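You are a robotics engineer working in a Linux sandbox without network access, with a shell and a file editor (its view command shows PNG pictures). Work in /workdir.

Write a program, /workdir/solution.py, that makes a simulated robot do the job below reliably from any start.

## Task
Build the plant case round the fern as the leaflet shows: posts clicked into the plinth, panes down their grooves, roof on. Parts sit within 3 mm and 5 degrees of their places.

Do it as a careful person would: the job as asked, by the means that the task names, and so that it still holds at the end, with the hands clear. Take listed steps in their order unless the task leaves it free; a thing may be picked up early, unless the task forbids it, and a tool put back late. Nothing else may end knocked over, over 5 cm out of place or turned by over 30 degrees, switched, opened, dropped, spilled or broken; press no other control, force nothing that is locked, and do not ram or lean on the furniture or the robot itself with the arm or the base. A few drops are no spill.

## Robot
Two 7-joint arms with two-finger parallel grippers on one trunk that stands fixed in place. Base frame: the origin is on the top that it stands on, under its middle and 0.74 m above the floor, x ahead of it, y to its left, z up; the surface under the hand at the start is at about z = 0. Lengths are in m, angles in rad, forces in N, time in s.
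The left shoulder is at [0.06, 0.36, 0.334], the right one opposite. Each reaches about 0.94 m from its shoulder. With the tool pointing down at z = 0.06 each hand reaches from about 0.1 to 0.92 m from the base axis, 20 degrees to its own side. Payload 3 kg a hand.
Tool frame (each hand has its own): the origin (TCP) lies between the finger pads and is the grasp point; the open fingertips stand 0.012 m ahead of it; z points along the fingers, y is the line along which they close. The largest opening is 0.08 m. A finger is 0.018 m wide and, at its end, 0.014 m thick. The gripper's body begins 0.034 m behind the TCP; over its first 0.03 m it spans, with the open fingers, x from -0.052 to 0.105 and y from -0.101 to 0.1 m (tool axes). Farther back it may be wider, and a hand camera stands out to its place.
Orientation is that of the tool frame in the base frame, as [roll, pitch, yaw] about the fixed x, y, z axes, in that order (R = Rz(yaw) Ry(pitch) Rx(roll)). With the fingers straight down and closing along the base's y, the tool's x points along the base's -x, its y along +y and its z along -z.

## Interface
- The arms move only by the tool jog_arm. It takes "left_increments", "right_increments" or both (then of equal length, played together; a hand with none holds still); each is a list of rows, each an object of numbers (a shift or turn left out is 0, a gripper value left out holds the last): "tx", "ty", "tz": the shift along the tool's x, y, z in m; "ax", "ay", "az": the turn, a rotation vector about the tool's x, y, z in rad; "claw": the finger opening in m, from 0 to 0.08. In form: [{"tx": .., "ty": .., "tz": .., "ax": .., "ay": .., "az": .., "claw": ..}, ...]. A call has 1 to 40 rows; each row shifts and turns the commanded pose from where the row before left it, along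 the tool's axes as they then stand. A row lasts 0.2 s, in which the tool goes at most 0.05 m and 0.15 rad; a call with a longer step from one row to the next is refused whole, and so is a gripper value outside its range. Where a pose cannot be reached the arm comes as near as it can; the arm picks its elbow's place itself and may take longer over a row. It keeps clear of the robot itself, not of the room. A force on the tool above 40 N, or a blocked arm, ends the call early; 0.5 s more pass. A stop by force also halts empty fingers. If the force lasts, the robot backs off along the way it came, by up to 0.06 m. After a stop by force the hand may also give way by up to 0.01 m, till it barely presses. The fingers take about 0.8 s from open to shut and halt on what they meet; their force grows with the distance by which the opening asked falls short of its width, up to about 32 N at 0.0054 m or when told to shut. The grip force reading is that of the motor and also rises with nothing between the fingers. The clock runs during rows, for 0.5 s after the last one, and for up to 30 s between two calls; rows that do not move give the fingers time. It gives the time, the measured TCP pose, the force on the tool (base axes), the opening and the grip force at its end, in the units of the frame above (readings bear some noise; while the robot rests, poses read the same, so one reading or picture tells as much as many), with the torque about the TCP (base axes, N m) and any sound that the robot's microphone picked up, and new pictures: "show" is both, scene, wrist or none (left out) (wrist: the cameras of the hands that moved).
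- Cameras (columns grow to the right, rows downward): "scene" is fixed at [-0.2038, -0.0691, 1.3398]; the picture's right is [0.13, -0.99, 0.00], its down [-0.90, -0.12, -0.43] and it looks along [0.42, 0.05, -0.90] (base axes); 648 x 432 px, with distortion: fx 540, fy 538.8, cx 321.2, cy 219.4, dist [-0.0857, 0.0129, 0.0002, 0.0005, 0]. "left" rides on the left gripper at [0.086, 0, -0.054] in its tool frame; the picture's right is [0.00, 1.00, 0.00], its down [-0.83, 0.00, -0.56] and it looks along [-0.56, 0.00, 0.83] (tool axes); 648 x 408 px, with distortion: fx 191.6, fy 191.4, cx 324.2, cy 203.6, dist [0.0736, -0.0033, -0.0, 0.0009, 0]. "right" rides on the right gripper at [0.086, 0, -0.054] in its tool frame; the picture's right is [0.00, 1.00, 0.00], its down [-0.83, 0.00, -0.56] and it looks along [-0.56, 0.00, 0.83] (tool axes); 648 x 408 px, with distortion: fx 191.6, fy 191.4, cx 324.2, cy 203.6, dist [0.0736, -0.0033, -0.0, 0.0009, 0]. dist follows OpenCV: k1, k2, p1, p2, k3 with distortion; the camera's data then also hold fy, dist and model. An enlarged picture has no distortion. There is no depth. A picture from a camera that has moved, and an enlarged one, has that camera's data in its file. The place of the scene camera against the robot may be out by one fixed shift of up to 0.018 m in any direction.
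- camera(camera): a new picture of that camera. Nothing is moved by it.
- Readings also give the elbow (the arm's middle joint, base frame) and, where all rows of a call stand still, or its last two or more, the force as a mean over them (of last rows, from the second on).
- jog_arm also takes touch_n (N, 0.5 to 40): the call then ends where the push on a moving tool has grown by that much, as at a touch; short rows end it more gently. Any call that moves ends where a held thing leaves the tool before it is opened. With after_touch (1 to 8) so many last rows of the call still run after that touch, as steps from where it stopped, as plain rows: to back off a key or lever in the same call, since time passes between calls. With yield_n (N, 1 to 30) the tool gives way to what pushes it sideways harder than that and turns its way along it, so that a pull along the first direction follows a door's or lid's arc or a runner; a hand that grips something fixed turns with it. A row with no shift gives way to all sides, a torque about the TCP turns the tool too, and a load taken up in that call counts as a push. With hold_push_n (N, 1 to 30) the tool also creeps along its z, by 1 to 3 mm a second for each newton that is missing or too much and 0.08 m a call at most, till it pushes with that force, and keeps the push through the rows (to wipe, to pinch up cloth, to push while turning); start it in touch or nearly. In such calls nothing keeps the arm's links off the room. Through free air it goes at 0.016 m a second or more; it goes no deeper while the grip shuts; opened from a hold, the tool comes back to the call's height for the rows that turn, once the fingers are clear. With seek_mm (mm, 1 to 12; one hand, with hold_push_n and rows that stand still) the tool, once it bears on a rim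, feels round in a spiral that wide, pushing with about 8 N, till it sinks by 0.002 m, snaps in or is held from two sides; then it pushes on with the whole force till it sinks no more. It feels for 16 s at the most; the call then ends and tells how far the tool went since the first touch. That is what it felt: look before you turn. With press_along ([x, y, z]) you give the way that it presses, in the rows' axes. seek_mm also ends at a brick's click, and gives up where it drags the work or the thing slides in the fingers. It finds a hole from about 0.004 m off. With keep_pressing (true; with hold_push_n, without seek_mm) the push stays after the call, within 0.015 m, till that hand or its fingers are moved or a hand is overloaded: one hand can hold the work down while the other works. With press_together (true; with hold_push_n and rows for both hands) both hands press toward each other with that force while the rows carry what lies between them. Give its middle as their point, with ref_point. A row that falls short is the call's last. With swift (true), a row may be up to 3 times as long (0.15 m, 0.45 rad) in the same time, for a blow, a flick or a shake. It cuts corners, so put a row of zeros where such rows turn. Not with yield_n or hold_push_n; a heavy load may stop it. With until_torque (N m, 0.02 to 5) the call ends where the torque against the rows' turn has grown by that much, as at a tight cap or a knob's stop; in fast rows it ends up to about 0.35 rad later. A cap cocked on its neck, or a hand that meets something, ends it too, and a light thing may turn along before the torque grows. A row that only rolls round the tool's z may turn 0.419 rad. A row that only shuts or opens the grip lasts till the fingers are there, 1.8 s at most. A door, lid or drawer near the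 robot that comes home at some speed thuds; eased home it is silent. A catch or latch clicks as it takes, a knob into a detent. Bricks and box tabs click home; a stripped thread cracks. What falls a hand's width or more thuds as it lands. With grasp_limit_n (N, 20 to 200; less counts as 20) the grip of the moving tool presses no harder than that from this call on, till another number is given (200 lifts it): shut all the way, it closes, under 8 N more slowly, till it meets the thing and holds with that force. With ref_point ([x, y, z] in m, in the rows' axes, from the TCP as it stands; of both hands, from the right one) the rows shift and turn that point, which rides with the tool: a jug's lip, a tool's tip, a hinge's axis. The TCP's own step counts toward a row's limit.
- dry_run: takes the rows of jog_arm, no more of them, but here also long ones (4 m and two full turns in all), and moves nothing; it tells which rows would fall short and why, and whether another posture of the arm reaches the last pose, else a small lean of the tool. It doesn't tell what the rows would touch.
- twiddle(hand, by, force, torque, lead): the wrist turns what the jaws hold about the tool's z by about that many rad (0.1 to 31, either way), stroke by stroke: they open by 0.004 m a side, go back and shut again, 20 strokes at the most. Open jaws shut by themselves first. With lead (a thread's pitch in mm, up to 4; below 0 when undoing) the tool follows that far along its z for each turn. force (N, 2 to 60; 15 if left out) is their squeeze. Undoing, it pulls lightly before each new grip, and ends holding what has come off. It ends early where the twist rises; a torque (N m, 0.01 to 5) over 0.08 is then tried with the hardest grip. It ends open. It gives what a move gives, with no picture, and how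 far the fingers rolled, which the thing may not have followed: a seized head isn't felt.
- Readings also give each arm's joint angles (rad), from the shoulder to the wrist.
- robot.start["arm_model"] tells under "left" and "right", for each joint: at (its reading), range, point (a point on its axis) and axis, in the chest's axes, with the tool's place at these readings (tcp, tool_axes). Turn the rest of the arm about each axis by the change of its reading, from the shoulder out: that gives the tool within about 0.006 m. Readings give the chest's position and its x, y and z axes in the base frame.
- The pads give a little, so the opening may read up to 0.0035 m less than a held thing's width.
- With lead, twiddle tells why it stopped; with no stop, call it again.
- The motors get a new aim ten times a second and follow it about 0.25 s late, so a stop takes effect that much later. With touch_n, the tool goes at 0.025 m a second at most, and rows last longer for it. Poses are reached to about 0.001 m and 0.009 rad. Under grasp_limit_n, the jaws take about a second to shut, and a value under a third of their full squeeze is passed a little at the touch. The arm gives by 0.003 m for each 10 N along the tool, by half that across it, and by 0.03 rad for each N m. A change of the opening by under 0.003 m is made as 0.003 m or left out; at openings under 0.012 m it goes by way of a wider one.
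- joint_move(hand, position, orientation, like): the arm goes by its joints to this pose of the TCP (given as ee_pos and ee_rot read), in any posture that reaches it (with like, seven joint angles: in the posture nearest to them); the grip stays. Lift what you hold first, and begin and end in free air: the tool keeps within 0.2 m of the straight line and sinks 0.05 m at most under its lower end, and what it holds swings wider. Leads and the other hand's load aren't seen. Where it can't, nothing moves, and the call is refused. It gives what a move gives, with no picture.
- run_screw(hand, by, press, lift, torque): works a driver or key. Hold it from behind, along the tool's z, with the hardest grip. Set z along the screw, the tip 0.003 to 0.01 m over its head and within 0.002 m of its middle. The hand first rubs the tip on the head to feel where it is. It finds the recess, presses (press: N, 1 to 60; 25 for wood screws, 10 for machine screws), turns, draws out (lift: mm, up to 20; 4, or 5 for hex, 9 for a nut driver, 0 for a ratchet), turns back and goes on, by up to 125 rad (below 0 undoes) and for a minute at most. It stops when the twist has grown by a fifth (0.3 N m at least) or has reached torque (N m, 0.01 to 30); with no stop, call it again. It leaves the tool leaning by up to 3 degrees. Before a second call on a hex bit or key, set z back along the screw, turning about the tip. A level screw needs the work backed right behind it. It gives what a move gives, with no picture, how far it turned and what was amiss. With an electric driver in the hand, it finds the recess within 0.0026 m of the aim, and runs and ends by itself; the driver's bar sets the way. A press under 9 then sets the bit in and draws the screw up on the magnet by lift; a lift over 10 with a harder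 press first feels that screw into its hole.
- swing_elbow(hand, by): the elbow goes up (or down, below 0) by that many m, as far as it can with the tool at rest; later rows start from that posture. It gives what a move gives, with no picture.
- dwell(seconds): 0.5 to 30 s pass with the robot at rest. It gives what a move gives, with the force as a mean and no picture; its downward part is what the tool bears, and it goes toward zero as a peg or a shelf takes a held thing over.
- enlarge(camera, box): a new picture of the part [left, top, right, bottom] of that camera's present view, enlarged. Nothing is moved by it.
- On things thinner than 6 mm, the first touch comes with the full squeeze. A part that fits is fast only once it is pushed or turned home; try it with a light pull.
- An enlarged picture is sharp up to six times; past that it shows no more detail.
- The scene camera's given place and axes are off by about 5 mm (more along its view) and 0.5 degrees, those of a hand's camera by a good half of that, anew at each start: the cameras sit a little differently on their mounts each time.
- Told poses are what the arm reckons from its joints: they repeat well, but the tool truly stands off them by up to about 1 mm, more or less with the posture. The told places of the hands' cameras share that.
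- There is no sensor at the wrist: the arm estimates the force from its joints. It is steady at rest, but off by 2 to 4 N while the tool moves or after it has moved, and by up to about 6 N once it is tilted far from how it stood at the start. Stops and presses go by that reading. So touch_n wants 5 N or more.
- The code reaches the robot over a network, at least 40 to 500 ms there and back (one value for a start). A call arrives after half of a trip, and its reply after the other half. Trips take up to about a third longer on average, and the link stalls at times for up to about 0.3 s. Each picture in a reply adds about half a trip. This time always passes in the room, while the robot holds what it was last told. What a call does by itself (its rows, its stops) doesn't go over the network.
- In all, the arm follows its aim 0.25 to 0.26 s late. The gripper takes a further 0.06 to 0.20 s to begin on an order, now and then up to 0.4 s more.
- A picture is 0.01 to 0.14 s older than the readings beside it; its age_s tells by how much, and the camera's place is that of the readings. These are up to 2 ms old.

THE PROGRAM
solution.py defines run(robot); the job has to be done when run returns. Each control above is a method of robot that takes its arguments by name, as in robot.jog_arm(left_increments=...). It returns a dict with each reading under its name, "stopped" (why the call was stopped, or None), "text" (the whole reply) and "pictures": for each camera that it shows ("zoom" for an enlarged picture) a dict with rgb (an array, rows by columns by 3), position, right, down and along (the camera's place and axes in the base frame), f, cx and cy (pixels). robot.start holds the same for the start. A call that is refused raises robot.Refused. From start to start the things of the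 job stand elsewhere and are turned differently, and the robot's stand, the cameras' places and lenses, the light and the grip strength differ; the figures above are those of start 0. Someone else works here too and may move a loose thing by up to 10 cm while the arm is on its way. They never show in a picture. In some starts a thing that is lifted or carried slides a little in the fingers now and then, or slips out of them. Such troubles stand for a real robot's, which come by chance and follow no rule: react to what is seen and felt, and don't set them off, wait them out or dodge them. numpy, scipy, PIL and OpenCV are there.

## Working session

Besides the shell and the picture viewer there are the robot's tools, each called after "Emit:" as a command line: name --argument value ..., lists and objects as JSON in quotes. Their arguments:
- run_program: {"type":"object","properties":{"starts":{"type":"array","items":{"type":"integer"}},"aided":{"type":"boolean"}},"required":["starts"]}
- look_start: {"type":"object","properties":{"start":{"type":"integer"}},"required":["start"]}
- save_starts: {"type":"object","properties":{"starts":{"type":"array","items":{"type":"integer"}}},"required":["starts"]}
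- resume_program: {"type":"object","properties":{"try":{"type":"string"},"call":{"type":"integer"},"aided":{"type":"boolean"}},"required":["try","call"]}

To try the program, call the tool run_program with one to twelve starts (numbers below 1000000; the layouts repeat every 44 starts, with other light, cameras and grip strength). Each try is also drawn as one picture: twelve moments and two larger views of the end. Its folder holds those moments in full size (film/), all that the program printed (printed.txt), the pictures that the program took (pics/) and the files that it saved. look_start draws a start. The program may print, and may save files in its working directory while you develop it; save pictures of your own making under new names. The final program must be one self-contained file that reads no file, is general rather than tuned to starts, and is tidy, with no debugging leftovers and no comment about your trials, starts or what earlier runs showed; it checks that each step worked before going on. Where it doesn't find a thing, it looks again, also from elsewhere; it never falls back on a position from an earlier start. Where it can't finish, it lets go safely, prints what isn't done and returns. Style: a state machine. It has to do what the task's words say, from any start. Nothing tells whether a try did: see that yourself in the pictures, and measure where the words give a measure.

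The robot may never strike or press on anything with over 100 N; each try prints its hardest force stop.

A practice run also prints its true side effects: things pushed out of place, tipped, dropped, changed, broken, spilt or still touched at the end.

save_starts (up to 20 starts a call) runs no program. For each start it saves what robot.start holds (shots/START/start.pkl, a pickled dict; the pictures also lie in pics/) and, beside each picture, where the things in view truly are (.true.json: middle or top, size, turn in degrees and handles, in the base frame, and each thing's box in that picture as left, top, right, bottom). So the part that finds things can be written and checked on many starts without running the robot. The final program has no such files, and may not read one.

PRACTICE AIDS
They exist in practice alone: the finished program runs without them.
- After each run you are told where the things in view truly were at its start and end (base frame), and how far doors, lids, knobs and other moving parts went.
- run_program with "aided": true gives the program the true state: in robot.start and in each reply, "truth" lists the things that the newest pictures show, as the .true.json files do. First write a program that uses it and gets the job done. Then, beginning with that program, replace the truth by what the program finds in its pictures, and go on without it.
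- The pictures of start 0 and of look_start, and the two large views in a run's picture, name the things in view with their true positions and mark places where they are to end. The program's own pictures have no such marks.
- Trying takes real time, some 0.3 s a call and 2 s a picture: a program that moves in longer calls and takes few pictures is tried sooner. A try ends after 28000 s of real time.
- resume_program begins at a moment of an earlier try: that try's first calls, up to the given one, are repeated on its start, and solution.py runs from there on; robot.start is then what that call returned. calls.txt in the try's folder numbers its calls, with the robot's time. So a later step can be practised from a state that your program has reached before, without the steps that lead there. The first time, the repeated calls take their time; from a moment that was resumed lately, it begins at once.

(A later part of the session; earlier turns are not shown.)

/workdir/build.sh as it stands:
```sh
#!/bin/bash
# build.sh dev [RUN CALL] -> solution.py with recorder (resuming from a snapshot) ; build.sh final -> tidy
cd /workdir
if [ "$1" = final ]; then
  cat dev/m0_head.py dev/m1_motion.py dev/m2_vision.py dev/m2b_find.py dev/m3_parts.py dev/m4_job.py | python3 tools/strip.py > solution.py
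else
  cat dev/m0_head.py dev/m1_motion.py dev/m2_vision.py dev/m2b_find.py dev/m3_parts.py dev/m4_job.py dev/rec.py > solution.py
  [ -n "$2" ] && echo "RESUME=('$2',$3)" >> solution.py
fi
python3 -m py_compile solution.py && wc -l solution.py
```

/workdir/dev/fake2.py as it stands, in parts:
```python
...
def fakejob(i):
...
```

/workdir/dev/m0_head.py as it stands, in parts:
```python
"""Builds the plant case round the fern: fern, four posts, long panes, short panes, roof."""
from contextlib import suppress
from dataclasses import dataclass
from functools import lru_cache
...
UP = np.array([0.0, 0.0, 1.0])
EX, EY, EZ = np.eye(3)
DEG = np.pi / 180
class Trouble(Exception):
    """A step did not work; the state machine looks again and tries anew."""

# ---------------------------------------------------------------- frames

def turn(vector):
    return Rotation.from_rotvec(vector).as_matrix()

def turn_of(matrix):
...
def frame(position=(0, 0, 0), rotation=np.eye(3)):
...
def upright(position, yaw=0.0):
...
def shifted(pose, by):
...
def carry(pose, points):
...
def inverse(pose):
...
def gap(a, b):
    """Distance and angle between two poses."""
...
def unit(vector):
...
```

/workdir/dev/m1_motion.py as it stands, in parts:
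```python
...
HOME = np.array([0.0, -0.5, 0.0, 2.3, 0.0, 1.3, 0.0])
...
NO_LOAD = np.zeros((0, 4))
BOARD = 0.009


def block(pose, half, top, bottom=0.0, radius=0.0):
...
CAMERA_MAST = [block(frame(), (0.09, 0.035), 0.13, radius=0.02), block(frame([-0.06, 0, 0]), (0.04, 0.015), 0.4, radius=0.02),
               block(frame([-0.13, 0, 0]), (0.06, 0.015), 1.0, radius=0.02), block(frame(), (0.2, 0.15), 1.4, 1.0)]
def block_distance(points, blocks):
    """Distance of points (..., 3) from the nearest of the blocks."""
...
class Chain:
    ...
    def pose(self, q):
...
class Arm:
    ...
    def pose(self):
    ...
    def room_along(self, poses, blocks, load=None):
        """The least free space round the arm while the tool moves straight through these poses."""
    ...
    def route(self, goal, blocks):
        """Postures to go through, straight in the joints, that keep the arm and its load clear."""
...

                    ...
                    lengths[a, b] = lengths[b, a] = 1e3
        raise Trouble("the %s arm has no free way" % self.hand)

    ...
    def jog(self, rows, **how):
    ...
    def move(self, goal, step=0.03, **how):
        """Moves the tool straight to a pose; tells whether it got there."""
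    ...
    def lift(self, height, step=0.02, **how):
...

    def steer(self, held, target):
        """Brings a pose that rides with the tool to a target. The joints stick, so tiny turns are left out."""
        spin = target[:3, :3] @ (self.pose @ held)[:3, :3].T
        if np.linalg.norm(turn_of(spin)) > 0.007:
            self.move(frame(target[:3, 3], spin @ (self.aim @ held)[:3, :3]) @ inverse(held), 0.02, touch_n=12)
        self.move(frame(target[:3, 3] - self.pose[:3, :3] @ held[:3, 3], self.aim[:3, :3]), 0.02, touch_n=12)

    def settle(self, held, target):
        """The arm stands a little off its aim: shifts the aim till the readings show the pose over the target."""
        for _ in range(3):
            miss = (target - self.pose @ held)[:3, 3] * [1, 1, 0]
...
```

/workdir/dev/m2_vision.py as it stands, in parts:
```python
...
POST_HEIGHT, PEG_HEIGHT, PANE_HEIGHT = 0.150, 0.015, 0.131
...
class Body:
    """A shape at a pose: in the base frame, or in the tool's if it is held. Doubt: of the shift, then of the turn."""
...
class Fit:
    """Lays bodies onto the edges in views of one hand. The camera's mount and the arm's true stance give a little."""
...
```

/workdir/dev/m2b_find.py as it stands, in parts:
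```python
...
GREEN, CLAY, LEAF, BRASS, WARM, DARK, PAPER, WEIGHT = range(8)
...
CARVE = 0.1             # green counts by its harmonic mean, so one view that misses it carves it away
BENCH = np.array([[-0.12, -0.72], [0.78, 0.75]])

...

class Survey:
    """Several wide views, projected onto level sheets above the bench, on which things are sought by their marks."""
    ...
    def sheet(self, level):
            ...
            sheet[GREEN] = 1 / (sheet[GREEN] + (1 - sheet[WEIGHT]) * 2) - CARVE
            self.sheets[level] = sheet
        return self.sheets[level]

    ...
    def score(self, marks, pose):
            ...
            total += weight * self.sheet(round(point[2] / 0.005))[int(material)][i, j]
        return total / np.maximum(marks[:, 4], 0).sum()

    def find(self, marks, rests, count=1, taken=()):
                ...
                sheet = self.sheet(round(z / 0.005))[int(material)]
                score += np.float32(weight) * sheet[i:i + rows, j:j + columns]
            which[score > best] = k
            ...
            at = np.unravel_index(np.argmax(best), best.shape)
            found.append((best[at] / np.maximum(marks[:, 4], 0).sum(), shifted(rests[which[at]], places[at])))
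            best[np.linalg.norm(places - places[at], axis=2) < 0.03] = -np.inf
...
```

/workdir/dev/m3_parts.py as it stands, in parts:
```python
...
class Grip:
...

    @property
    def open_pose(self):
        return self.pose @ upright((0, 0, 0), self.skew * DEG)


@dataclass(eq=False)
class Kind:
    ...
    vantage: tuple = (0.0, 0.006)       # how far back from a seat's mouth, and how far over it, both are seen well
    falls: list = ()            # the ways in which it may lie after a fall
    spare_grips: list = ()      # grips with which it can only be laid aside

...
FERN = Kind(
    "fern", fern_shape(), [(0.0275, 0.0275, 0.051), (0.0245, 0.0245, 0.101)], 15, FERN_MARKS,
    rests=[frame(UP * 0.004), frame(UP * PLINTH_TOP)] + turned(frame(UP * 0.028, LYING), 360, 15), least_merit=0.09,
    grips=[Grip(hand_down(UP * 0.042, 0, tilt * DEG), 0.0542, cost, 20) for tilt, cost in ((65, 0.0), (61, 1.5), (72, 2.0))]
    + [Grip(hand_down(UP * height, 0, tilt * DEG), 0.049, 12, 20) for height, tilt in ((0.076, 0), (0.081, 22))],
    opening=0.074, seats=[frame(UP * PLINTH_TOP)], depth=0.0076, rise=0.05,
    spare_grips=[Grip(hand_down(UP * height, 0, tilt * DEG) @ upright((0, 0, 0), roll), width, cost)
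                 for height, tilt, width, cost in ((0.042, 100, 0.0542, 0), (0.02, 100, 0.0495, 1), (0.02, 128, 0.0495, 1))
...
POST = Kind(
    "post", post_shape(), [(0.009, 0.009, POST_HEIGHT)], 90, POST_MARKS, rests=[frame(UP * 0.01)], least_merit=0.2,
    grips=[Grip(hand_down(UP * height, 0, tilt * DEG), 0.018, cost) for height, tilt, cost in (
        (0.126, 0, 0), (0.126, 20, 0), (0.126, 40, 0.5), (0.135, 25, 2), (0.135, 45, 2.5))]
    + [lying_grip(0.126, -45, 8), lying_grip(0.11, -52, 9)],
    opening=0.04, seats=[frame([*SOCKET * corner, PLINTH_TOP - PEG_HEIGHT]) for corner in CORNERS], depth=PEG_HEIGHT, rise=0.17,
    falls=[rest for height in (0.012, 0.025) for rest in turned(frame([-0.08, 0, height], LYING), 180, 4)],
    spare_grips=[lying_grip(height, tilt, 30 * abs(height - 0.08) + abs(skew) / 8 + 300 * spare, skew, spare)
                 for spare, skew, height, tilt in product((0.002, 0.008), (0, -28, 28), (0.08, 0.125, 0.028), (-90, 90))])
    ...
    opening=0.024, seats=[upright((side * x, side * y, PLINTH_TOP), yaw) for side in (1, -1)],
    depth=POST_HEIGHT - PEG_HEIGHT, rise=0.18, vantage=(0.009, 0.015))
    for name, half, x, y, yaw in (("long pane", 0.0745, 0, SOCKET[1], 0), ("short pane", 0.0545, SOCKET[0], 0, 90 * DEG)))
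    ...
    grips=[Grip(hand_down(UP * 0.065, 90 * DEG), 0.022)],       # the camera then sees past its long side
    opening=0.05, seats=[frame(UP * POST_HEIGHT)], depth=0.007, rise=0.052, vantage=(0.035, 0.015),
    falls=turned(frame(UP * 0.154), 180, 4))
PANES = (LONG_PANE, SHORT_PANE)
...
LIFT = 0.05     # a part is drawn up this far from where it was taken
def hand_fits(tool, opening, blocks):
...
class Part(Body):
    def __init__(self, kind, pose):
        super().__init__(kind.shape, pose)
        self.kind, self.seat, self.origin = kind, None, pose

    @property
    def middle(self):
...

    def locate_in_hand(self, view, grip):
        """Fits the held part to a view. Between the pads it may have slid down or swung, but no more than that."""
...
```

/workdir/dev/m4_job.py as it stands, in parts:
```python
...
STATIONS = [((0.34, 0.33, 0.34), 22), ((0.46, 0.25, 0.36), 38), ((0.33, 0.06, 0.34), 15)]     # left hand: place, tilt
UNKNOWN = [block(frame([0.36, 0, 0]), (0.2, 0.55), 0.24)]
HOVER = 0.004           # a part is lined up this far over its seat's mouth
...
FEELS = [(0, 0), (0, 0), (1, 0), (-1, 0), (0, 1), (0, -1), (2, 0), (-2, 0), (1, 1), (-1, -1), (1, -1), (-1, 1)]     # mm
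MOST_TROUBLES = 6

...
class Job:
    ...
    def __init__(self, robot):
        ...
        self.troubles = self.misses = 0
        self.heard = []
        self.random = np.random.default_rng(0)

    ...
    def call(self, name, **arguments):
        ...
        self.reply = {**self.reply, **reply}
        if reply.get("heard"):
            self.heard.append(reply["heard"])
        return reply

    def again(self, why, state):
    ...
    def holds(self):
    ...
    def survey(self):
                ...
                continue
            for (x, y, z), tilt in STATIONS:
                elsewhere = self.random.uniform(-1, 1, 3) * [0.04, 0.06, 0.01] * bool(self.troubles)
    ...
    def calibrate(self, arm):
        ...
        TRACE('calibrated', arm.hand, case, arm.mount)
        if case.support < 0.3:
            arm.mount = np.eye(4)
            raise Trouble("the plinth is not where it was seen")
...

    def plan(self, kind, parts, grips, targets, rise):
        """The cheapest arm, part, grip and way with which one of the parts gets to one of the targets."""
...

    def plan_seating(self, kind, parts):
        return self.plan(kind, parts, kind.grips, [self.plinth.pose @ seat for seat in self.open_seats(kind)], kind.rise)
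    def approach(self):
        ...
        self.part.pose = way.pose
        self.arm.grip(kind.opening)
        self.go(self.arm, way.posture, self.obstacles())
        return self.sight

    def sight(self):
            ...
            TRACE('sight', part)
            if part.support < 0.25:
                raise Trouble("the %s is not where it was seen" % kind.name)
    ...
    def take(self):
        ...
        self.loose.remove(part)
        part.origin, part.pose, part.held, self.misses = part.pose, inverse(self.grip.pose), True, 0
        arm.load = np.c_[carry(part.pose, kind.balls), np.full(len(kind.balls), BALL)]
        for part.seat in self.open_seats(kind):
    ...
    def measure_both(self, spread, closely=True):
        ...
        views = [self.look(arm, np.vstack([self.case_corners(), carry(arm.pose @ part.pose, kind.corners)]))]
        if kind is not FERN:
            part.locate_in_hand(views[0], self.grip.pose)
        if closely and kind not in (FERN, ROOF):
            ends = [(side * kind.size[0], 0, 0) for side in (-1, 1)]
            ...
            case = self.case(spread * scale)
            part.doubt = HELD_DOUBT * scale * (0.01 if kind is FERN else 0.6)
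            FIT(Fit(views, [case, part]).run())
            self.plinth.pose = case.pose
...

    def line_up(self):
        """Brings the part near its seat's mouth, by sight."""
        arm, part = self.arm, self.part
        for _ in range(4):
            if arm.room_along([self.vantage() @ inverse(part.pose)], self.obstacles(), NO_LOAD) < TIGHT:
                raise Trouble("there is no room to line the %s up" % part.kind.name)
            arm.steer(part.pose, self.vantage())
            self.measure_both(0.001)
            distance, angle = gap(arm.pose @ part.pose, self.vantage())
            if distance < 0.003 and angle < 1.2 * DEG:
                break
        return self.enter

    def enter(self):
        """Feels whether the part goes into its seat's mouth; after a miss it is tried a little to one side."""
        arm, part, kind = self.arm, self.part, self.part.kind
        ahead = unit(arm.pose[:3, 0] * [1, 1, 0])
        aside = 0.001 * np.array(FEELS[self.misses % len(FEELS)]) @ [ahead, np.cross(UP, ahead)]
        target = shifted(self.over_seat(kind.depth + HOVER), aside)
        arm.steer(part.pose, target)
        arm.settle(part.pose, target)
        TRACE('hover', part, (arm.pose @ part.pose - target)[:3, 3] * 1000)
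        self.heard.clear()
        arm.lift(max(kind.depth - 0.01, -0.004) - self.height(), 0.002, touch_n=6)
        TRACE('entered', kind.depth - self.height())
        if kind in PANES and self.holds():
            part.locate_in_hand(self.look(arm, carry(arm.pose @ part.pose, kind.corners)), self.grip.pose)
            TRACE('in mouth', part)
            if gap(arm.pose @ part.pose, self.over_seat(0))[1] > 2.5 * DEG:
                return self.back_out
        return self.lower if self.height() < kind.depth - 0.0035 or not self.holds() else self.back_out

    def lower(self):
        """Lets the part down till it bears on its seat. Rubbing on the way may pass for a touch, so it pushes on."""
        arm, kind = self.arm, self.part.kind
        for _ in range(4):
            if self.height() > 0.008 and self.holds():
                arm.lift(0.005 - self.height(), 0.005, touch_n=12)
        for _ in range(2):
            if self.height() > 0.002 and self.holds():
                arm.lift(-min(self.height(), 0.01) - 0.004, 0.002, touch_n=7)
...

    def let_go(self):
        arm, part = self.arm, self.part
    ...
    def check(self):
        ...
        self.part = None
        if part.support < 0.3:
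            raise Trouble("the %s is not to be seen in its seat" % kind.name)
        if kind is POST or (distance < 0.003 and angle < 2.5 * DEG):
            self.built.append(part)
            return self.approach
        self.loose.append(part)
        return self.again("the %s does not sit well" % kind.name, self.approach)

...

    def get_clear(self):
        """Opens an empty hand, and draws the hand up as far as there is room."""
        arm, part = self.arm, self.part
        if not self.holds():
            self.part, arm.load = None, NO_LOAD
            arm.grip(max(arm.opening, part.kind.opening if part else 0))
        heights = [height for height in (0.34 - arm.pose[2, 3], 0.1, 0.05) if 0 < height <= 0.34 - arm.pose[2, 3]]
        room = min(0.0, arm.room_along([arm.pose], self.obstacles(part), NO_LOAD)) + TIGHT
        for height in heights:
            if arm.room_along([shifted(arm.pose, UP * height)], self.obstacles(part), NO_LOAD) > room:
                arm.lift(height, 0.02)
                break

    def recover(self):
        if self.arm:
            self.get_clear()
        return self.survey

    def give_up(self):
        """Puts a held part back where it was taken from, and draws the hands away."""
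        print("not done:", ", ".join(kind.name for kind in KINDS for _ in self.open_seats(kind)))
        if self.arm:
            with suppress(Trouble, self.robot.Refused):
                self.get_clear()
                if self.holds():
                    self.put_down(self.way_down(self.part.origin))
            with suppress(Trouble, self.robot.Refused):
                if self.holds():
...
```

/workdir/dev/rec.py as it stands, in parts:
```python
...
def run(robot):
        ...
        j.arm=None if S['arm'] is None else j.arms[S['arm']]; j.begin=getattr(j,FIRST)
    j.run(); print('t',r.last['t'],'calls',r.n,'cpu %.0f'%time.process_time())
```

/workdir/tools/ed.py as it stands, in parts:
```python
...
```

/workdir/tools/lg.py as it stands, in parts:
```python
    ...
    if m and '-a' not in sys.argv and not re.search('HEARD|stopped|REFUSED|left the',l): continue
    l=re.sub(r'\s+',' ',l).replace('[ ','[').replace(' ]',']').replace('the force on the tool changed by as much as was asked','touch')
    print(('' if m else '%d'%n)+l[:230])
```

```bash
cd /workdir && mkdir -p bak/024 && cp dev/m*.py dev/rec.py bak/024/ && grep -h "line_up jog\|enter jog\|back_out jog" runs/024_*/log.txt | grep stopped | awk '{print $2}' | sort | uniq -c; for r in runs/024_*; do echo $r $(grep -c "line_up jog.*stopped" $r/log.txt) $(grep -c "enter jog.*stopped" $r/log.txt) $(grep -c "lower jog.*stopped" $r/log.txt); done
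cat > /tmp/e1.py <<'EOF'
exec(open('/workdir/tools/ed.py').read())
rep(H,'''from contextlib import suppress
''','''from collections import Counter
from contextlib import suppress
''')
rep(H,'''

# ---------------------------------------------------------------- frames
''','''

class NoWay(Trouble):
    """An arm has no free way to a posture; it has not moved."""


# ---------------------------------------------------------------- frames
''')
rep(M,'raise Trouble("the %s arm has no free way" % self.hand)','raise NoWay("the %s arm has no free way" % self.hand)')
sub(M,'    def steer(self','    def settle(self','''    def steer(self, held, target):
        """Brings a pose that rides with the tool to above a target, and slowly down; tells whether it met nothing."""
        above = target[:3, 3] + UP * np.clip((self.pose @ held - target)[2, 3], 0, MOST_SLIDE)
        spin = target[:3, :3] @ (self.pose @ held)[:3, :3].T
        if np.linalg.norm(turn_of(spin)) < 0.007:       # the joints stick, so tiny turns are left out
            spin = np.eye(3)
        return (self.move(frame(above, spin @ (self.aim @ held)[:3, :3]) @ inverse(held), 0.02, touch_n=12)
                and self.move(frame(target[:3, 3] - self.pose[:3, :3] @ held[:3, 3], self.aim[:3, :3]), 0.003, touch_n=10))

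''')
rep(M,'''BOARD = 0.009
''','''BOARD = 0.009
MOST_SLIDE = 0.028      # a held part may hang lower than it was taken by this much
''')

# ---- parts
rep(P,'''    falls: list = ()            # the ways in which it may lie after a fall
''','''    play: tuple = (2, 0.4, 2, 0.7, 3, 0.7)      # doubt of how it sits in the fingers: mm and degrees, in the tool's axes
    slips: list = ()            # the swings (degrees) and slides between the pads that the hand's camera can tell apart
    falls: list = ()            # the ways in which it may lie after a fall
''')
rep(P,'''depth=0.0076, rise=0.05,
''','''depth=0.0076, rise=0.05, play=(0.03, 0.01, 0.03, 0.01, 0.05, 0.01),
''')
rep(P,'''        (0.126, 0, 0), (0.126, 20, 0), (0.126, 40, 0.5), (0.135, 25, 2), (0.135, 45, 2.5))]''','''        (0.122, 0, 0.5), (0.122, 20, 0), (0.124, 40, 0.5), (0.135, 25, 3), (0.135, 45, 3.5))]''')
rep(P,'''depth=PEG_HEIGHT, rise=0.17,
''','''depth=PEG_HEIGHT, rise=0.17,
    play=(0.25, 0.6, 0.25, 0.8, 1.3, 0.8),
''')
rep(P,'''rise=0.18, vantage=(0.009, 0.015))''','''rise=0.18, vantage=(0.009, 0.015), slips=[(swing, 0) for swing in range(-32, 33, 8)])''')
rep(P,'''vantage=(0.035, 0.015),
    falls''','''vantage=(0.035, 0.015),
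    slips=[(0, 0), (-7, 0), (7, 0), (0, 0.006), (0, 0.012)], falls''')
rep(P,'''    @property
    def corners(self):''','''    @property
    def held_doubt(self):
        return np.multiply(self.play, [0.001] * 3 + [DEG] * 3)

    @property
    def corners(self):''')
rep(P,'''        self.kind, self.seat, self.origin = kind, None, pose
''','''        self.kind, self.seat, self.origin = kind, None, pose
        self.taken = None       # its pose in the hand, by the grip and by what was felt since
''')
sub(P,'    def locate_in_hand',None,'''    def locate_in_hand(self, view):
        """Fits the held part to a view. Between the pads it may have slid down or swung, but no more than that."""
        if not self.kind.slips:
            self.pose = self.taken
            return
        change = self.pose @ inverse(self.taken)
        guesses = [frame(change[:3, 3] * [1, 0, 1], turn(EY * turn_of(change[:3, :3])[1])) @ self.taken]
        guesses += [frame(rotation=turn(EY * swing * DEG)) @ self.taken @ frame(-UP * slide) for swing, slide in self.kind.slips]
        bodies = [Body(self.shape, guess, self.kind.held_doubt, held=True) for guess in guesses]
        for body in bodies:
            Fit([view], [body]).run()
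        bodies[0].support += 0.02
        self.pose = max(bodies, key=lambda body: body.support).pose
''')

# ---- find
rep(F,'BENCH = np.array([[-0.12, -0.72], [0.78, 0.75]])','BENCH = np.array([[-0.26, -0.72], [0.78, 0.75]])')
rep(F,'''            self.sheets[level] = sheet
''','''            self.sheets[level] = np.round(np.clip(sheet[:WEIGHT], 0, 1) * 255).astype(np.uint8)
''')
rep(F,'''        return total / np.maximum(marks[:, 4], 0).sum()''','''        return total / full_score(marks)''')
rep(F,'''found.append((best[at] / np.maximum(marks[:, 4], 0).sum(), ''','''found.append((best[at] / full_score(marks), ''')
rep(F,'''class Survey:''','''def full_score(marks):
    return 255 * np.maximum(marks[:, 4], 0).sum()


class Survey:''')
rep(F,'score += np.float32(weight) * sheet[i:i + rows, j:j + columns]','score += np.multiply(sheet[i:i + rows, j:j + columns], weight, dtype=np.float32)')

# ---- job
rep(J,'''UNKNOWN = [''','''NEAR_STATION = ((0.25, 0.2, 0.34), 45)      # sees the bench beside the robot's foot
UNKNOWN = [''')
rep(J,'MOST_TROUBLES = 6','MOST_TROUBLES = 14')
rep(J,'''        self.heard = []
''','''        self.tried = Counter()      # for each arm and grip, what counts against it for the present part
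        self.snapped = False
''')
rep(J,'''        if reply.get("heard"):
            self.heard.append(reply["heard"])
''','''        self.snapped = self.snapped or (self.holds() and self.part.kind is POST and "snap" in (reply.get("heard") or ""))
''')
rep(J,'''            for (x, y, z), tilt in STATIONS:''','''            for (x, y, z), tilt in STATIONS + [NEAR_STATION] * bool(self.troubles):''')
sub(J,'    def plan(self, kind','    def plan_seating','''    def can_reach(self, part, grip):
        return any(hand_fits(part.pose @ upright((0, 0, 0), yaw * DEG) @ grip.open_pose, part.kind.opening, self.obstacles(part))
                   for yaw in range(0, 360, part.kind.period))

    def plan(self, kind, parts, grips, targets, rise):
        """The cheapest arm, part, grip and way with which one of the parts gets to one of the targets."""
        for tries in (16, 64):
            least, best = np.inf, None
            for grip, arm in product(grips, self.arms):
                cost = grip.cost + self.tried[arm, grip]
                if cost < least and any(self.can_reach(part, grip) for part in parts):
                    cost += best_way(arm, kind, grip.pose, targets, self.obstacles(parts[0]), rise, near=HOME, tries=tries).cost
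                    for part in parts:
                        if cost < least:
                            way = best_way(arm, kind, grip.open_pose, [part.pose], self.obstacles(part), tries=tries)
                            if cost + way.cost < least:
                                least, best = cost + way.cost, (arm, part, grip, way)
            if best:
                TRACE('plan', kind.name, best[0].hand, least, best[2].pose)
                return best
        return None

''')
rep(J,'''        self.arm.grip(kind.opening)
        self.go(self.arm, way.posture, self.obstacles())
        return self.sight
''','''        self.tried[self.arm, self.grip] += 1.5
        self.arm.grip(kind.opening)
        try:
            self.go(self.arm, way.posture, self.obstacles())
        except NoWay as trouble:
            self.tried[self.arm, self.grip] += 15
            return self.again(str(trouble), self.approach)
        return self.sight
''')
rep(J,'if part.support < 0.25:','if part.support < 0.3:')
rep(J,'''        part.origin, part.pose, part.held, self.misses = part.pose, inverse(self.grip.pose), True, 0
''','''        part.origin, part.held, self.misses, self.snapped = part.pose, True, 0, False
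        part.pose = part.taken = inverse(self.grip.pose)
''')
rep(J,'''        if kind is not FERN:
            part.locate_in_hand(views[0], self.grip.pose)
''','''        part.locate_in_hand(views[0])
''')
rep(J,'''            part.doubt = HELD_DOUBT * scale * (0.01 if kind is FERN else 0.6)
''','''            part.doubt = kind.held_doubt * scale * (0.6 if kind.slips else 0.6 + 0.4 * min(self.misses, 5))
''')
rep(J,'''        if case.support < 0.3:
            raise Trouble("the case is not where it was seen")''','''        if case.support < (0.28 if closely else 0.2):
            raise Trouble("the case is not where it was seen")''')
sub(J,'    def line_up(self)','    def let_go(self)','''    def line_up(self):
        """Brings the part near its seat's mouth, by sight."""
        arm, part = self.arm, self.part
        for _ in range(4):
            if arm.room_along([self.vantage() @ inverse(part.pose)], self.obstacles(), NO_LOAD) < TIGHT:
                raise Trouble("there is no room to line the %s up" % part.kind.name)
            if not arm.steer(part.pose, self.vantage()):
                return self.after_touch()
            self.measure_both(0.001)
            distance, angle = gap(arm.pose @ part.pose, self.vantage())
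            if distance < 0.003 and angle < 1.2 * DEG:
                break
        return self.enter

    def after_touch(self):
        """A post that touches early may have slid down in the fingers and be in its socket all the same."""
        may_be_in = self.part.kind is POST and self.height() < POST.depth + MOST_SLIDE
        return self.click if may_be_in else self.back_out

    def enter(self):
        """Feels whether the part goes into its seat's mouth; after a miss it is tried a little to one side."""
        arm, part, kind = self.arm, self.part, self.part.kind
        ahead = unit(arm.pose[:3, 0] * [1, 1, 0])
        aside = 0.001 * np.array(FEELS[self.misses % len(FEELS)]) @ [ahead, np.cross(UP, ahead)]
        target = shifted(self.over_seat(kind.depth + HOVER), aside)
        if not arm.steer(part.pose, target):
            return self.after_touch()
        arm.settle(part.pose, target)
        TRACE('hover', part, (arm.pose @ part.pose - target)[:3, 3] * 1000)
        arm.lift(max(kind.depth - 0.01, -0.004) - self.height(), 0.002, touch_n=6)
        TRACE('entered', kind.depth - self.height())
        if not self.holds():
            return self.release
        if kind is POST:
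            return self.click
        if kind in PANES:
            part.locate_in_hand(self.look(arm, carry(arm.pose @ part.pose, kind.corners)))
            TRACE('in mouth', part)
            if gap(arm.pose @ part.pose, self.over_seat(0))[1] > 2.5 * DEG:
                return self.back_out
        return self.lower if self.height() < kind.depth - 0.0035 else self.back_out

    def lower(self):
        """Lets the part down till it bears on its seat. Rubbing on the way may pass for a touch, so it pushes on."""
        arm, kind = self.arm, self.part.kind
        for _ in range(4):
            if self.height() > 0.008 and self.holds():
                arm.lift(0.005 - self.height(), 0.005, touch_n=12)
        for _ in range(2):
            if self.height() > 0.002 and self.holds():
                arm.lift(-min(self.height(), 0.01) - 0.004, 0.002, touch_n=7)
        TRACE('lowered', self.height())
        home = self.height() < (0.03 if kind in PANES else kind.depth / 2)
        return self.release if home or not self.holds() else self.back_out

    def click(self):
        """Presses the post till it snaps in. If it does not, the height at which it stood tells how far it has slid."""
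        arm, part = self.arm, self.part
        for force in (18, 26, 32):
            if self.snapped or not self.holds() or arm.lift(-0.016, 0.002, touch_n=force):
                break
        if self.snapped or not self.holds():
            return self.release
        slide = self.height() - POST.depth
        TRACE('no snap', self.height())
        if slide > 0.003:
            part.pose = part.taken = part.taken @ frame(-UP * slide)
        arm.lift(0.002)
        return self.back_out

    def back_out(self):
        """Draws the part up for a new try. One that sticks fast is let go and looked at; so is the fern, which hides its foot."""
        arm, kind = self.arm, self.part.kind
        self.misses += 1
        if self.snapped or (kind is FERN and self.misses > 2):
            return self.release
        rise = max(0.012, kind.depth + kind.vantage[1] + 0.003 - self.height())
        if not (arm.lift(0.008, 0.001, touch_n=7) and arm.lift(rise - 0.008, 0.004, touch_n=10)):
            return self.release
        if self.misses % 6 == 0:
            raise Trouble("the %s does not go in" % kind.name)
        return self.line_up

''')
rep(J,'''            self.built.append(part)
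            return self.approach
''','''            self.built.append(part)
            self.tried.clear()
            return self.approach
''')
sub(J,'    def get_clear(self)','    def give_up','''    def get_clear(self):
        """Opens an empty hand, and draws the hand up as far as there is room; tells whether it came freely."""
        arm, part = self.arm, self.part
        if not self.holds():
            self.part, arm.load = None, NO_LOAD
            arm.grip(max(arm.opening, part.kind.opening if part else 0))
        heights = [height for height in (0.34 - arm.pose[2, 3], 0.1, 0.05) if 0 < height <= 0.34 - arm.pose[2, 3]]
        room = min(0.0, arm.room_along([arm.pose], self.obstacles(part), NO_LOAD)) + TIGHT
        for height in heights:
            if arm.room_along([shifted(arm.pose, UP * height)], self.obstacles(part), NO_LOAD) > room:
                return arm.lift(height, 0.02, touch_n=12)
        return True

    def recover(self):
        """Gets the hand clear for a new look round. A part that sticks fast in its seat is let go."""
        if self.holds() and self.snapped:
            return self.release
        if self.arm and not self.get_clear() and self.holds() and self.in_seat():
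            return self.release
        return self.survey

    def in_seat(self):
        off = (self.arm.pose @ self.part.pose - self.over_seat(0))[:3, 3]
        return np.hypot(*off[:2]) < 0.01 and off[2] < self.part.kind.depth + MOST_SLIDE

''')
EOF
python3 /tmp/e1.py && ./build.sh dev
```

```text
     38 enter
     41 line_up
runs/024_start0 0 2 4
runs/024_start1 0 4 11
runs/024_start2 41 18 10
runs/024_start20 0 3 10
runs/024_start24 0 0 0
runs/024_start28 0 4 9
runs/024_start3 0 1 9
runs/024_start4 0 3 14
runs/024_start41 0 0 0
runs/024_start43 0 0 8
runs/024_start6 0 1 10
runs/024_start7 0 2 2
1809 solution.py
```

```bash
cd /workdir && grep -h "click jog" runs/024_*/log.txt | sed -E 's/.* F (\[[^]]*\]) o ([0-9.]*) \{(.*)\} (.*)/\1 \2 \3 \4/; s/stopped in row//; s/\((left|right) hand\): the force on the tool changed by as much as was asked/touch/' | cut -c1-110 | awk 'NR%2==1' | head -24; echo; grep "line_up jog.*stopped" runs/024_start2/log.txt | head -8 | sed -E 's/the force on the tool changed by as much as was asked/touch/' | cut -c1-210
```

```text
[-3.0, 0.6, 5.6] 0.0179 'touch_n': 18, 'e': '1.0 0.5 16.0'  6 touch 
[-3.3, 3.2, -0.3] 0.0179 'touch_n': 18, 'e': '-0.2 0.4 14.5'  6 touch HEARD snap
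[1.1, 0.8, -2.4] 0.0179 'touch_n': 18, 'e': '-0.2 -0.1 14.9'  5 touch HEARD snap
[-0.4, -0.3, 1.9] 0.0181 'touch_n': 18, 'e': '0.7 -0.5 16.3'  5 touch 
[-0.7, -1.2, 1.3] 0.0181 'touch_n': 32, 'e': '0.6 -0.6 16.0'  7 touch 
[0.7, -0.1, 0.5] 0.0181 'touch_n': 6, 'e': '0.2 -1.2 -10.1'  5 touch 
[-0.9, -1.2, -1.5] 0.0181 'touch_n': 18, 'e': '-1.0 -0.5 14.6'  6 touch HEARD snap
[-3.0, 3.0, 0.4] 0.018 'touch_n': 18, 'e': '-0.6 0.8 14.5'  5 touch HEARD snap
[2.8, -3.7, -5.1] 0.018 'touch_n': 18, 'e': '0.5 -0.5 14.8'  6 touch HEARD snap
[-3.0, -0.2, -1.5] 0.018 'touch_n': 18, 'e': '-0.8 1.3 14.8'  6 touch HEARD snap
[0.1, 0.5, -0.8] 0.018 'touch_n': 18, 'e': '-0.1 1.1 15.9'  5 touch 
[-1.4, 1.4, -0.1] 0.0175 'touch_n': 18, 'e': '-0.2 1.3 14.6'  6 touch HEARD snap
[0.6, 0.7, 1.4] 0.0182 'touch_n': 18, 'e': '1.7 1.1 14.8'  5 touch HEARD snap
[-3.9, 1.0, -0.7] 0.0182 'touch_n': 26, 'e': '-1.5 -0.9 14.6'  6 touch HEARD snap
[-2.8, -2.8, -0.3] 0.0181 'touch_n': 18, 'e': '-1.9 0.7 14.7'  6 touch HEARD snap
[2.2, -1.9, -0.2] 0.0181 'touch_n': 18, 'e': '1.5 -0.3 14.5'  6 touch HEARD snap
[-1.5, -0.6, 1.4] 0.018 'touch_n': 18, 'e': '0.2 2.8 14.6'  6 touch HEARD snap
[-0.5, -0.2, 0.8] 0.018 'touch_n': 18, 'e': '0.1 -1.0 15.6'  5 touch 
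[1.8, 4.6, -4.1] 0.0179 'touch_n': 18, 'e': '0.8 1.9 14.7'  6 touch HEARD snap
[0.1, -1.5, 0.8] 0.0179 'touch_n': 26, 'e': '0.2 1.2 14.5'  7 touch HEARD snap
[1.3, -5.8, -5.4] 0.0179 'touch_n': 18, 'e': '-0.9 -1.8 14.4'  6 touch HEARD snap

88 line_up jog right t 175.3 [0.4329, -0.1052, 0.1532] [-3.141, 0.0, -1.592] F [1.5, -0.1, -1.3] o 0.0176 {'touch_n': 12, 'e': '-0.2 0.8 6.4'} stopped in row 8 (right hand): touch HEARD snap
89 line_up jog right t 176.4 [0.4331, -0.1051, 0.1532] [3.14, 0.0, -1.592] F [-0.6, 0.0, 1.6] o 0.0176 {'touch_n': 12, 'e': '-0.2 0.6 6.4'} stopped in row 1 (right hand): touch 
92 line_up jog right t 179.3 [0.433, -0.1053, 0.1532] [-3.136, 0.007, -1.594] F [-0.4, 0.4, 1.8] o 0.0176 {'touch_n': 12, 'e': '0.8 2.4 6.8'} stopped in row 1 (right hand): touch 
93 line_up jog right t 180.4 [0.4331, -0.1052, 0.1532] [-3.136, 0.005, -1.594] F [-0.8, 0.3, 1.6] o 0.0176 {'touch_n': 12, 'e': '0.6 1.9 6.8'} stopped in row 1 (right hand): touch 
96 line_up jog right t 183.8 [0.4332, -0.1052, 0.1532] [-3.136, 0.009, -1.594] F [-0.5, 0.3, 1.3] o 0.0176 {'touch_n': 12, 'e': '0.1 2.3 7.1'} stopped in row 1 (right hand): touch 
97 line_up jog right t 184.9 [0.4332, -0.1052, 0.1532] [-3.138, 0.007, -1.594] F [-0.4, -0.2, 1.2] o 0.0176 {'touch_n': 12, 'e': '-0.2 1.9 7.1'} stopped in row 1 (right hand): touch 
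100 line_up jog right t 187.9 [0.4332, -0.1052, 0.1532] [-3.138, 0.007, -1.594] F [-0.5, -0.3, 1.4] o 0.0176 {'touch_n': 12, 'e': '0.4 2.4 7.3'} stopped in row 1 (right hand): touch 
101 line_up jog right t 189.0 [0.4332, -0.1052, 0.1532] [-3.138, 0.007, -1.594] F [-0.5, 0.0, 1.3] o 0.0176 {'touch_n': 12, 'e': '-0.2 1.4 7.3'} stopped in row 1 (right hand): touch 
```

```bash
cd /workdir && cat > /tmp/e2.py <<'EOF'
exec(open('/workdir/tools/ed.py').read())
rep(J,'''        self.snapped = False
''','''        self.fast = False           # the held part has snapped into its seat, or sticks there
''')
rep(J,'''        self.snapped = self.snapped or (self.holds() and self.part.kind is POST and "snap" in (reply.get("heard") or ""))
''','''        if "snap" in (reply.get("heard") or "") and self.holds() and self.part.kind is POST:
            self.fast = True
''')
rep(J,'self.misses, self.snapped = part.pose','self.misses, self.fast = part.pose')
sub(J,'    def click(self)','    def let_go(self)','''    def click(self):
        """Presses the post till it snaps in. If it does not, the height at which it stands tells how far it has slid."""
        arm, part = self.arm, self.part
        for force in (18, 26, 32):
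            if self.fast or not self.holds():
                return self.release
            if arm.lift(-0.016, 0.002, touch_n=force):
                return self.back_out
        TRACE('pressed', self.height())
        if self.height() > POST.depth + 0.003:
            part.pose = part.taken = part.taken @ frame(UP * (POST.depth - self.height()))
        return self.back_out

    def draw_up(self, height):
        """Lifts the held part with a light pull, and tells whether it came. The first stop may be a false one."""
        goal = shifted(self.arm.aim, UP * height)
        return any(self.arm.move(goal, height / 8, touch_n=force) for force in (6, 8))

    def back_out(self):
        """Draws the part up for a new try. One that is fast is let go and looked at; so is the fern, which hides its foot."""
        kind = self.part.kind
        self.misses += 1
        if self.fast or (kind is FERN and self.misses > 2):
            return self.release
        rise = max(0.004, kind.depth + kind.vantage[1] - 0.005 - self.height())
        self.fast = not (self.draw_up(0.008) and self.draw_up(rise))
        if self.fast:
            return self.release
        if self.misses % 6 == 0:
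            raise Trouble("the %s does not go in" % kind.name)
        return self.line_up

''')
rep(J,'''        if kind is POST or (distance < 0.003 and angle < 2.5 * DEG):''','''        if self.fast if kind is POST else distance < 0.003 and angle < 2.5 * DEG:''')
sub(J,'    def get_clear(self)','    def give_up','''    def get_clear(self):
        """Opens an empty hand, and draws the hand up as far as there is room."""
        arm, part = self.arm, self.part
        if not self.holds():
            self.part, arm.load = None, NO_LOAD
            arm.grip(max(arm.opening, part.kind.opening if part else 0))
        heights = [height for height in (0.34 - arm.pose[2, 3], 0.1, 0.05) if 0 < height <= 0.34 - arm.pose[2, 3]]
        room = min(0.0, arm.room_along([arm.pose], self.obstacles(part), NO_LOAD)) + TIGHT
        for height in heights:
            if arm.room_along([shifted(arm.pose, UP * height)], self.obstacles(part), NO_LOAD) > room:
                arm.lift(height, 0.02, touch_n=12)
                break

    def recover(self):
        if self.holds() and self.fast:
            return self.release
        if self.arm:
            self.get_clear()
        return self.survey

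''')
rep(J,'''            with suppress(Trouble, self.robot.Refused):
                self.get_clear()
''','''            with suppress(Trouble, self.robot.Refused):
                if self.holds() and self.fast:
                    self.let_go()
                self.get_clear()
''')
rep(R,"j.run(); print('t',r.last['t'],'calls',r.n,'cpu %.0f'%time.process_time())","j.run(); import resource; print('t',r.last['t'],'calls',r.n,'cpu %.0f'%time.process_time(),'MB',resource.getrusage(0).ru_maxrss//1024)")
EOF
python3 /tmp/e2.py && ./build.sh dev && cat dev/t_surv3.py | head -40; cat dev/fake3.py; cat dev/fake2.py
```

```text
1811 solution.py
exec(open('/workdir/dev/t_surv.py').read())
from types import SimpleNamespace as NS
exec(open('/workdir/dev/m4_job.py').read())
OUT=[]
def TRACE(*a): OUT.append(a)
def FIT(f): return f
def seat_of(kind,seat): return min(kind.seats,key=lambda s:np.abs(s-seat).sum())
for arg in sys.argv[1:]:
  if arg[0]=='-': continue
  run,_,only=arg.partition(':')
  for gi,g in enumerate(surveys(run)):
    if only and str(gi) not in only: continue
    th=things(g); S=Survey(g); t=time.time(); st=g[0].state; OUT.clear()
    j=Job.__new__(Job); j.plinth=None; j.built=[]; j.loose=[]
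    j.find_room(S) if len(g)==6 else setattr(j,'room',leaflet_blocks(.49,0,.3))
    if gi and st['plinth'] is not None:
        j.plinth=Body(plinth_shape(),st['plinth'])
        for n,s in st['built']: p=Part(KIND[n],s); p.seat=seat_of(KIND[n],s); j.built.append(p)
    nb=len(j.built); j.find_case(S); tp=th['slate plinth'][0]
    print(run,gi,'built',nb,'case',['%.2f/%.2f d%.0f'%(a[2],a[1].support,1000*np.linalg.norm(a[1].pose[:2,3]-tp['centre'][:2])) for a in OUT],'fern %.2f'%S.score(FERN.marks,j.plinth.pose@FERN.seats[0]),end=' '); OUT.clear()
    if len(g)<6: print(); continue
    j.find_parts(S)
    print('missing',[k.name for k in KINDS for _ in range(len(j.open_seats(k))-sum(p.kind is k for p in j.loose))],'%.0fs'%(time.time()-t))
    for a in OUT:
        p=a[2]; l=label(p,th); ok=p in j.loose
        if ok!=l.startswith('TRUE') or p.lies or '-v' in sys.argv or a[1]*p.support<p.kind.least_merit*1.3 and ok or not ok and a[1]*p.support>p.kind.least_merit*.8: print('    ',p.kind.name,'lies' if p.lies else '','%.2f/%.2f'%(a[1],p.support),l,'ACCEPTED' if ok else 'rejected',p.middle)
    sys.stdout.flush()
exec(open('/workdir/dev/fake2.py').read())
def FIT(f): return f
def snapjob(run,n):
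    S=pickle.load(open('/workdir/runs/%s/s%03d.pkl'%(run,n),'rb')); start=pickle.load(open('/workdir/runs/%s/start.pkl'%run,'rb'))
    j=Job(NS(start=start)); j.reply={**j.reply,**S['last']}; j.plinth=Body(plinth_shape(),S['plinth']); j.room=S['room']; j.racks=S.get('racks',[]); j.loose=[Part(KINDS[k],p) for k,p in S['loose']]
    for k,s,p in S['built']: b=Part(KINDS[k],p); b.seat=KINDS[k].seats[s]; j.built.append(b)
    for a,(m,aim) in zip(j.arms,S['arms']): a.mount,a.aim=m,aim
    return j
def tightest(tool,opening,blocks):
    b=hand_balls(opening); at=carry(tool,b[:,:3]); d=np.array([block_distance(at,[k]) for k in blocks])-b[:,3]
    k,i=np.unravel_index(d.argmin(),d.shape); return 'free %.4f ball %s block %s'%(d.min(),b[i],np.array(blocks[k]))
import pickle,time,sys,json
for m in ('m0_head','m1_motion','m2_vision','m2b_find','m3_parts','m4_job'): exec(open('/workdir/dev/%s.py'%m).read())
np.set_printoptions(precision=3,suppress=True,linewidth=170)
from types import SimpleNamespace as NS
def TRACE(*a): pass
NM={'potted button fern':FERN,'corner post':POST,'hipped roof':ROOF,'long pane':LONG_PANE,'short pane':SHORT_PANE}
def truth(i):
    th={}
    for c in ['scene','left','right']:
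        for t in json.load(open(f'/workdir/shots/{i}/pics/000_{c}.true.json'))['things']:
            th.setdefault(t['name'],{})[tuple(t['centre'])]=t
    return {k:list(v.values()) for k,v in th.items()}
def fakejob(i):
    j=Job(NS(start=pickle.load(open(f'/workdir/shots/{i}/start.pkl','rb')))); th=truth(i); j.th=th
    for a in j.arms: j.reply[a.hand+'_joint angles']=PARKED.tolist()
    tp=lambda t: upright([*t['centre'][:2],t['foot_top_z'][0]],t['yaw']*DEG)
    j.plinth=Body(plinth_shape(),tp(th['slate plinth'][0])); l=th['case leaflet'][0]['centre']
    j.room=leaflet_blocks(l[0]-.088,l[1],LEAFLET_HALF+.08)+[block(frame([0.65, max(0.55, th['hipped roof'][0]['centre'][1] + 0.23), 0]), (0.05, 0.07), 0.6, radius=0.085)]
    for n,k in NM.items():
        for t in th.get(n,[]):
            pose=tp(t)
            if k is FERN and t['tilt']>30: pose=upright(t['centre'],(t['yaw']-90)*DEG)@frame(rotation=turn(EY*t['tilt']*DEG))@frame(-EZ*.0505)
            j.loose.append(Part(k,pose))
    return j
```

```bash
cd /workdir && python3 dev/t_surv3.py 024_start4:0 024_start41:0 024_start24 2>&1 | cut -c1-200 | tail -40
```

```text
     fern lies 0.56/0.47 false near potted button fern 28 rejected [-0.02 -0.17  0.03]
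     fern lies 0.42/0.14 false near potted button fern 25 rejected [-0.02 -0.15  0.03]
024_start24 2 built 0 case ['0.78/0.30 d1', '0.78/0.30 d1'] fern 0.00 missing [] 8s
     long pane  0.46/0.28 false near short pane 18 rejected [ 0.33 -0.34  0.07]
     long pane  0.43/0.31 false near short pane 20 rejected [ 0.27 -0.3   0.07]
     long pane  0.41/0.31 false near short pane 20 rejected [ 0.33 -0.3   0.07]
     short pane  0.57/0.38 false near long pane 21 rejected [ 0.44 -0.3   0.07]
     short pane  0.57/0.36 false near long pane 19 rejected [ 0.44 -0.34  0.07]
     short pane  0.53/0.38 false near long pane 19 rejected [ 0.38 -0.34  0.07]
     fern lies 0.68/0.29 false near potted button fern 27 rejected [-0.02 -0.15  0.03]
     fern lies 0.44/0.02 false near potted button fern 32 rejected [-0.02 -0.14  0.03]
024_start24 3 built 0 case ['0.76/0.32 d2', '0.79/0.32 d2'] fern 0.00 missing [] 9s
     long pane  0.43/0.29 false near short pane 21 rejected [ 0.33 -0.3   0.07]
     short pane  0.63/0.35 false near long pane 19 rejected [ 0.44 -0.34  0.07]
     short pane  0.61/0.34 false near long pane 22 rejected [ 0.44 -0.3   0.07]
     short pane  0.59/0.23 false near long pane 22 rejected [ 0.38 -0.3   0.07]
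     short pane  0.58/0.27 false near corner post 33 rejected [0.22 0.36 0.07]
     fern lies 0.78/0.35 false near potted button fern 27 ACCEPTED [-0.02 -0.15  0.03]
     fern  0.63/0.38 TRUE d6 rejected [-0.   -0.15  0.06]
     fern lies 0.47/0.02 false near potted button fern 32 rejected [-0.02 -0.14  0.03]
024_start24 4 built 0 case ['0.77/0.33 d1', '0.77/0.33 d1'] fern 0.00 missing [] 8s
     long pane  0.49/0.29 false near short pane 20 rejected [ 0.33 -0.34  0.07]
     long pane  0.47/0.37 false near short pane 20 rejected [ 0.27 -0.31  0.07]
     short pane  0.64/0.33 false near long pane 21 rejected [ 0.38 -0.3   0.07]
     short pane  0.60/0.39 false near long pane 19 rejected [ 0.44 -0.34  0.07]
     short pane  0.58/0.39 false near long pane 21 rejected [ 0.44 -0.3   0.07]
     short pane  0.52/0.32 false near long pane 18 rejected [ 0.38 -0.34  0.07]
     fern lies 0.55/0.37 false near potted button fern 27 rejected [-0.02 -0.15  0.03]
     fern lies 0.45/0.21 false near potted button fern 27 rejected [-0.02 -0.15  0.03]
024_start24 5 built 0 case ['0.76/0.38 d1', '0.76/0.38 d1'] fern 0.00 missing [] 8s
     long pane  0.46/0.27 false near short pane 20 rejected [ 0.33 -0.34  0.07]
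     long pane  0.45/0.35 false near short pane 20 rejected [ 0.27 -0.31  0.07]
     long pane  0.44/0.31 false near short pane 19 rejected [ 0.33 -0.31  0.07]
     short pane  0.63/0.34 false near long pane 19 rejected [ 0.44 -0.34  0.07]
     short pane  0.61/0.30 false near long pane 21 rejected [ 0.38 -0.3   0.07]
     short pane  0.60/0.24 false near long pane 22 rejected [ 0.43 -0.3   0.07]
     short pane  0.57/0.33 false near long pane 20 rejected [ 0.38 -0.34  0.07]
     fern lies 0.59/0.47 false near potted button fern 25 ACCEPTED [-0.01 -0.17  0.03]
     fern lies 0.45/0.17 false near potted button fern 40 rejected [ 0.02 -0.14  0.03]
     fern lies 0.45/0.17 false near potted button fern 25 rejected [-0.02 -0.15  0.03]
```

```bash
cd /workdir && cat > /tmp/fm.py <<'EOF'
exec(open('/workdir/dev/fake2.py').read())
P=np.array([fakejob(i).th['potted button fern'][0]['centre'] for i in range(44) if 'potted button fern' in fakejob(i).th])
print(len(P),P.min(0),P.max(0)); print(P[np.argsort(P[:,0])][:,:2].round(2).tolist())
EOF
python3 /tmp/fm.py
```

```text
36 [ 0.066 -0.339  0.027] [ 0.302 -0.082  0.06 ]
[[0.07, -0.17], [0.07, -0.17], [0.07, -0.19], [0.1, -0.22], [0.12, -0.23], [0.12, -0.23], [0.12, -0.12], [0.13, -0.13], [0.14, -0.2], [0.14, -0.2], [0.15, -0.22], [0.15, -0.2], [0.16, -0.08], [0.16, -0.23], [0.16, -0.25], [0.17, -0.26], [0.19, -0.2], [0.21, -0.31], [0.21, -0.2], [0.22, -0.24], [0.22, -0.34], [0.23, -0.27], [0.23, -0.14], [0.24, -0.27], [0.24, -0.24], [0.24, -0.22], [0.25, -0.18], [0.25, -0.22], [0.25, -0.17], [0.25, -0.25], [0.25, -0.24], [0.25, -0.15], [0.27, -0.26], [0.27, -0.18], [0.29, -0.16], [0.3, -0.24]]
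```

```bash
cd /workdir && cat > /tmp/fm.py <<'EOF'
exec(open('/workdir/dev/fake2.py').read())
j=fakejob(24); print(j.plinth.pose[:3,3]); f=[p for p in j.loose if p.kind is FERN][0]; print(f.pose[:3,3])
for x in [float(a) for a in sys.argv[1:]]:
  for y in (-0.08,-0.12,-0.16,-0.2,-0.24):
    f.pose=frame([x,y,0.0]); j.tried.clear(); out=[]; t=time.time()
    if block_distance(np.array([x,y,.02]),CAMERA_MAST+[a.chain.column for a in j.arms])<.03: print(x,y,'in robot'); continue
    for k in range(5):
        pl=j.plan_seating(FERN,[f]); sp=''
        if not pl: pl=j.plan(FERN,[f],FERN.spare_grips,j.asides(FERN),LIFT); sp='spare'
        if not pl: out.append('none'); break
        arm,part,g,way=pl; name='%s%s g%d %.1f'%(sp,arm.hand[0],(FERN.spare_grips if sp else FERN.grips).index(g),way.cost)
        try: arm.route(way.posture,j.obstacles()); out.append(name+' ok'); break
        except NoWay: out.append(name+' noway'); j.tried[arm,g]+=16.5
    print(x,y,out,'%.0fs'%(time.time()-t),flush=True)
EOF
(python3 /tmp/fm.py -0.03 0.03 > /tmp/a.txt &  python3 /tmp/fm.py 0.0 0.06 > /tmp/b.txt; wait); cat /tmp/a.txt /tmp/b.txt
```

```text
[ 0.367 -0.039  0.   ]
[ 0.066 -0.172  0.   ]
-0.03 -0.08 in robot
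-0.03 -0.12 ['r g4 3.9 noway', 'r g4 4.5 noway', 'r g4 5.5 noway', 'r g4 4.0 noway', 'l g4 4.3 noway'] 32s
-0.03 -0.16 ['r g0 3.2 noway', 'r g1 2.1 noway', 'r g4 2.8 noway', 'r g0 3.0 noway', 'l g4 4.4 ok'] 31s
-0.03 -0.2 ['r g0 3.0 noway', 'r g1 2.1 ok'] 7s
-0.03 -0.24 ['r g0 3.0 noway', 'r g1 2.0 noway', 'r g0 3.0 noway', 'r g1 2.0 noway', 'r g0 3.0 noway'] 38s
0.03 -0.08 in robot
0.03 -0.12 ['l g4 1.0 ok'] 4s
0.03 -0.16 ['l g4 4.4 ok'] 5s
0.03 -0.2 ['r g0 3.3 noway', 'r g1 3.5 noway', 'l g4 5.5 noway', 'r g1 3.6 noway', 'r g0 3.3 ok'] 24s
0.03 -0.24 in robot
[ 0.367 -0.039  0.   ]
[ 0.066 -0.172  0.   ]
0.0 -0.08 in robot
0.0 -0.12 ['l g4 2.4 ok'] 16s
0.0 -0.16 ['r g0 3.1 noway', 'r g1 2.4 noway', 'l g4 2.6 noway', 'r g4 3.2 noway', 'r g0 3.2 noway'] 33s
0.0 -0.2 ['r g0 3.0 noway', 'r g1 3.3 ok'] 8s
0.0 -0.24 ['r g0 3.4 noway', 'r g1 3.4 noway', 'r g0 3.4 ok'] 15s
0.06 -0.08 in robot
0.06 -0.12 ['l g4 0.7 ok'] 3s
0.06 -0.16 ['l g4 1.9 ok'] 3s
0.06 -0.2 ['r g0 2.8 ok'] 1s
0.06 -0.24 in robot
```

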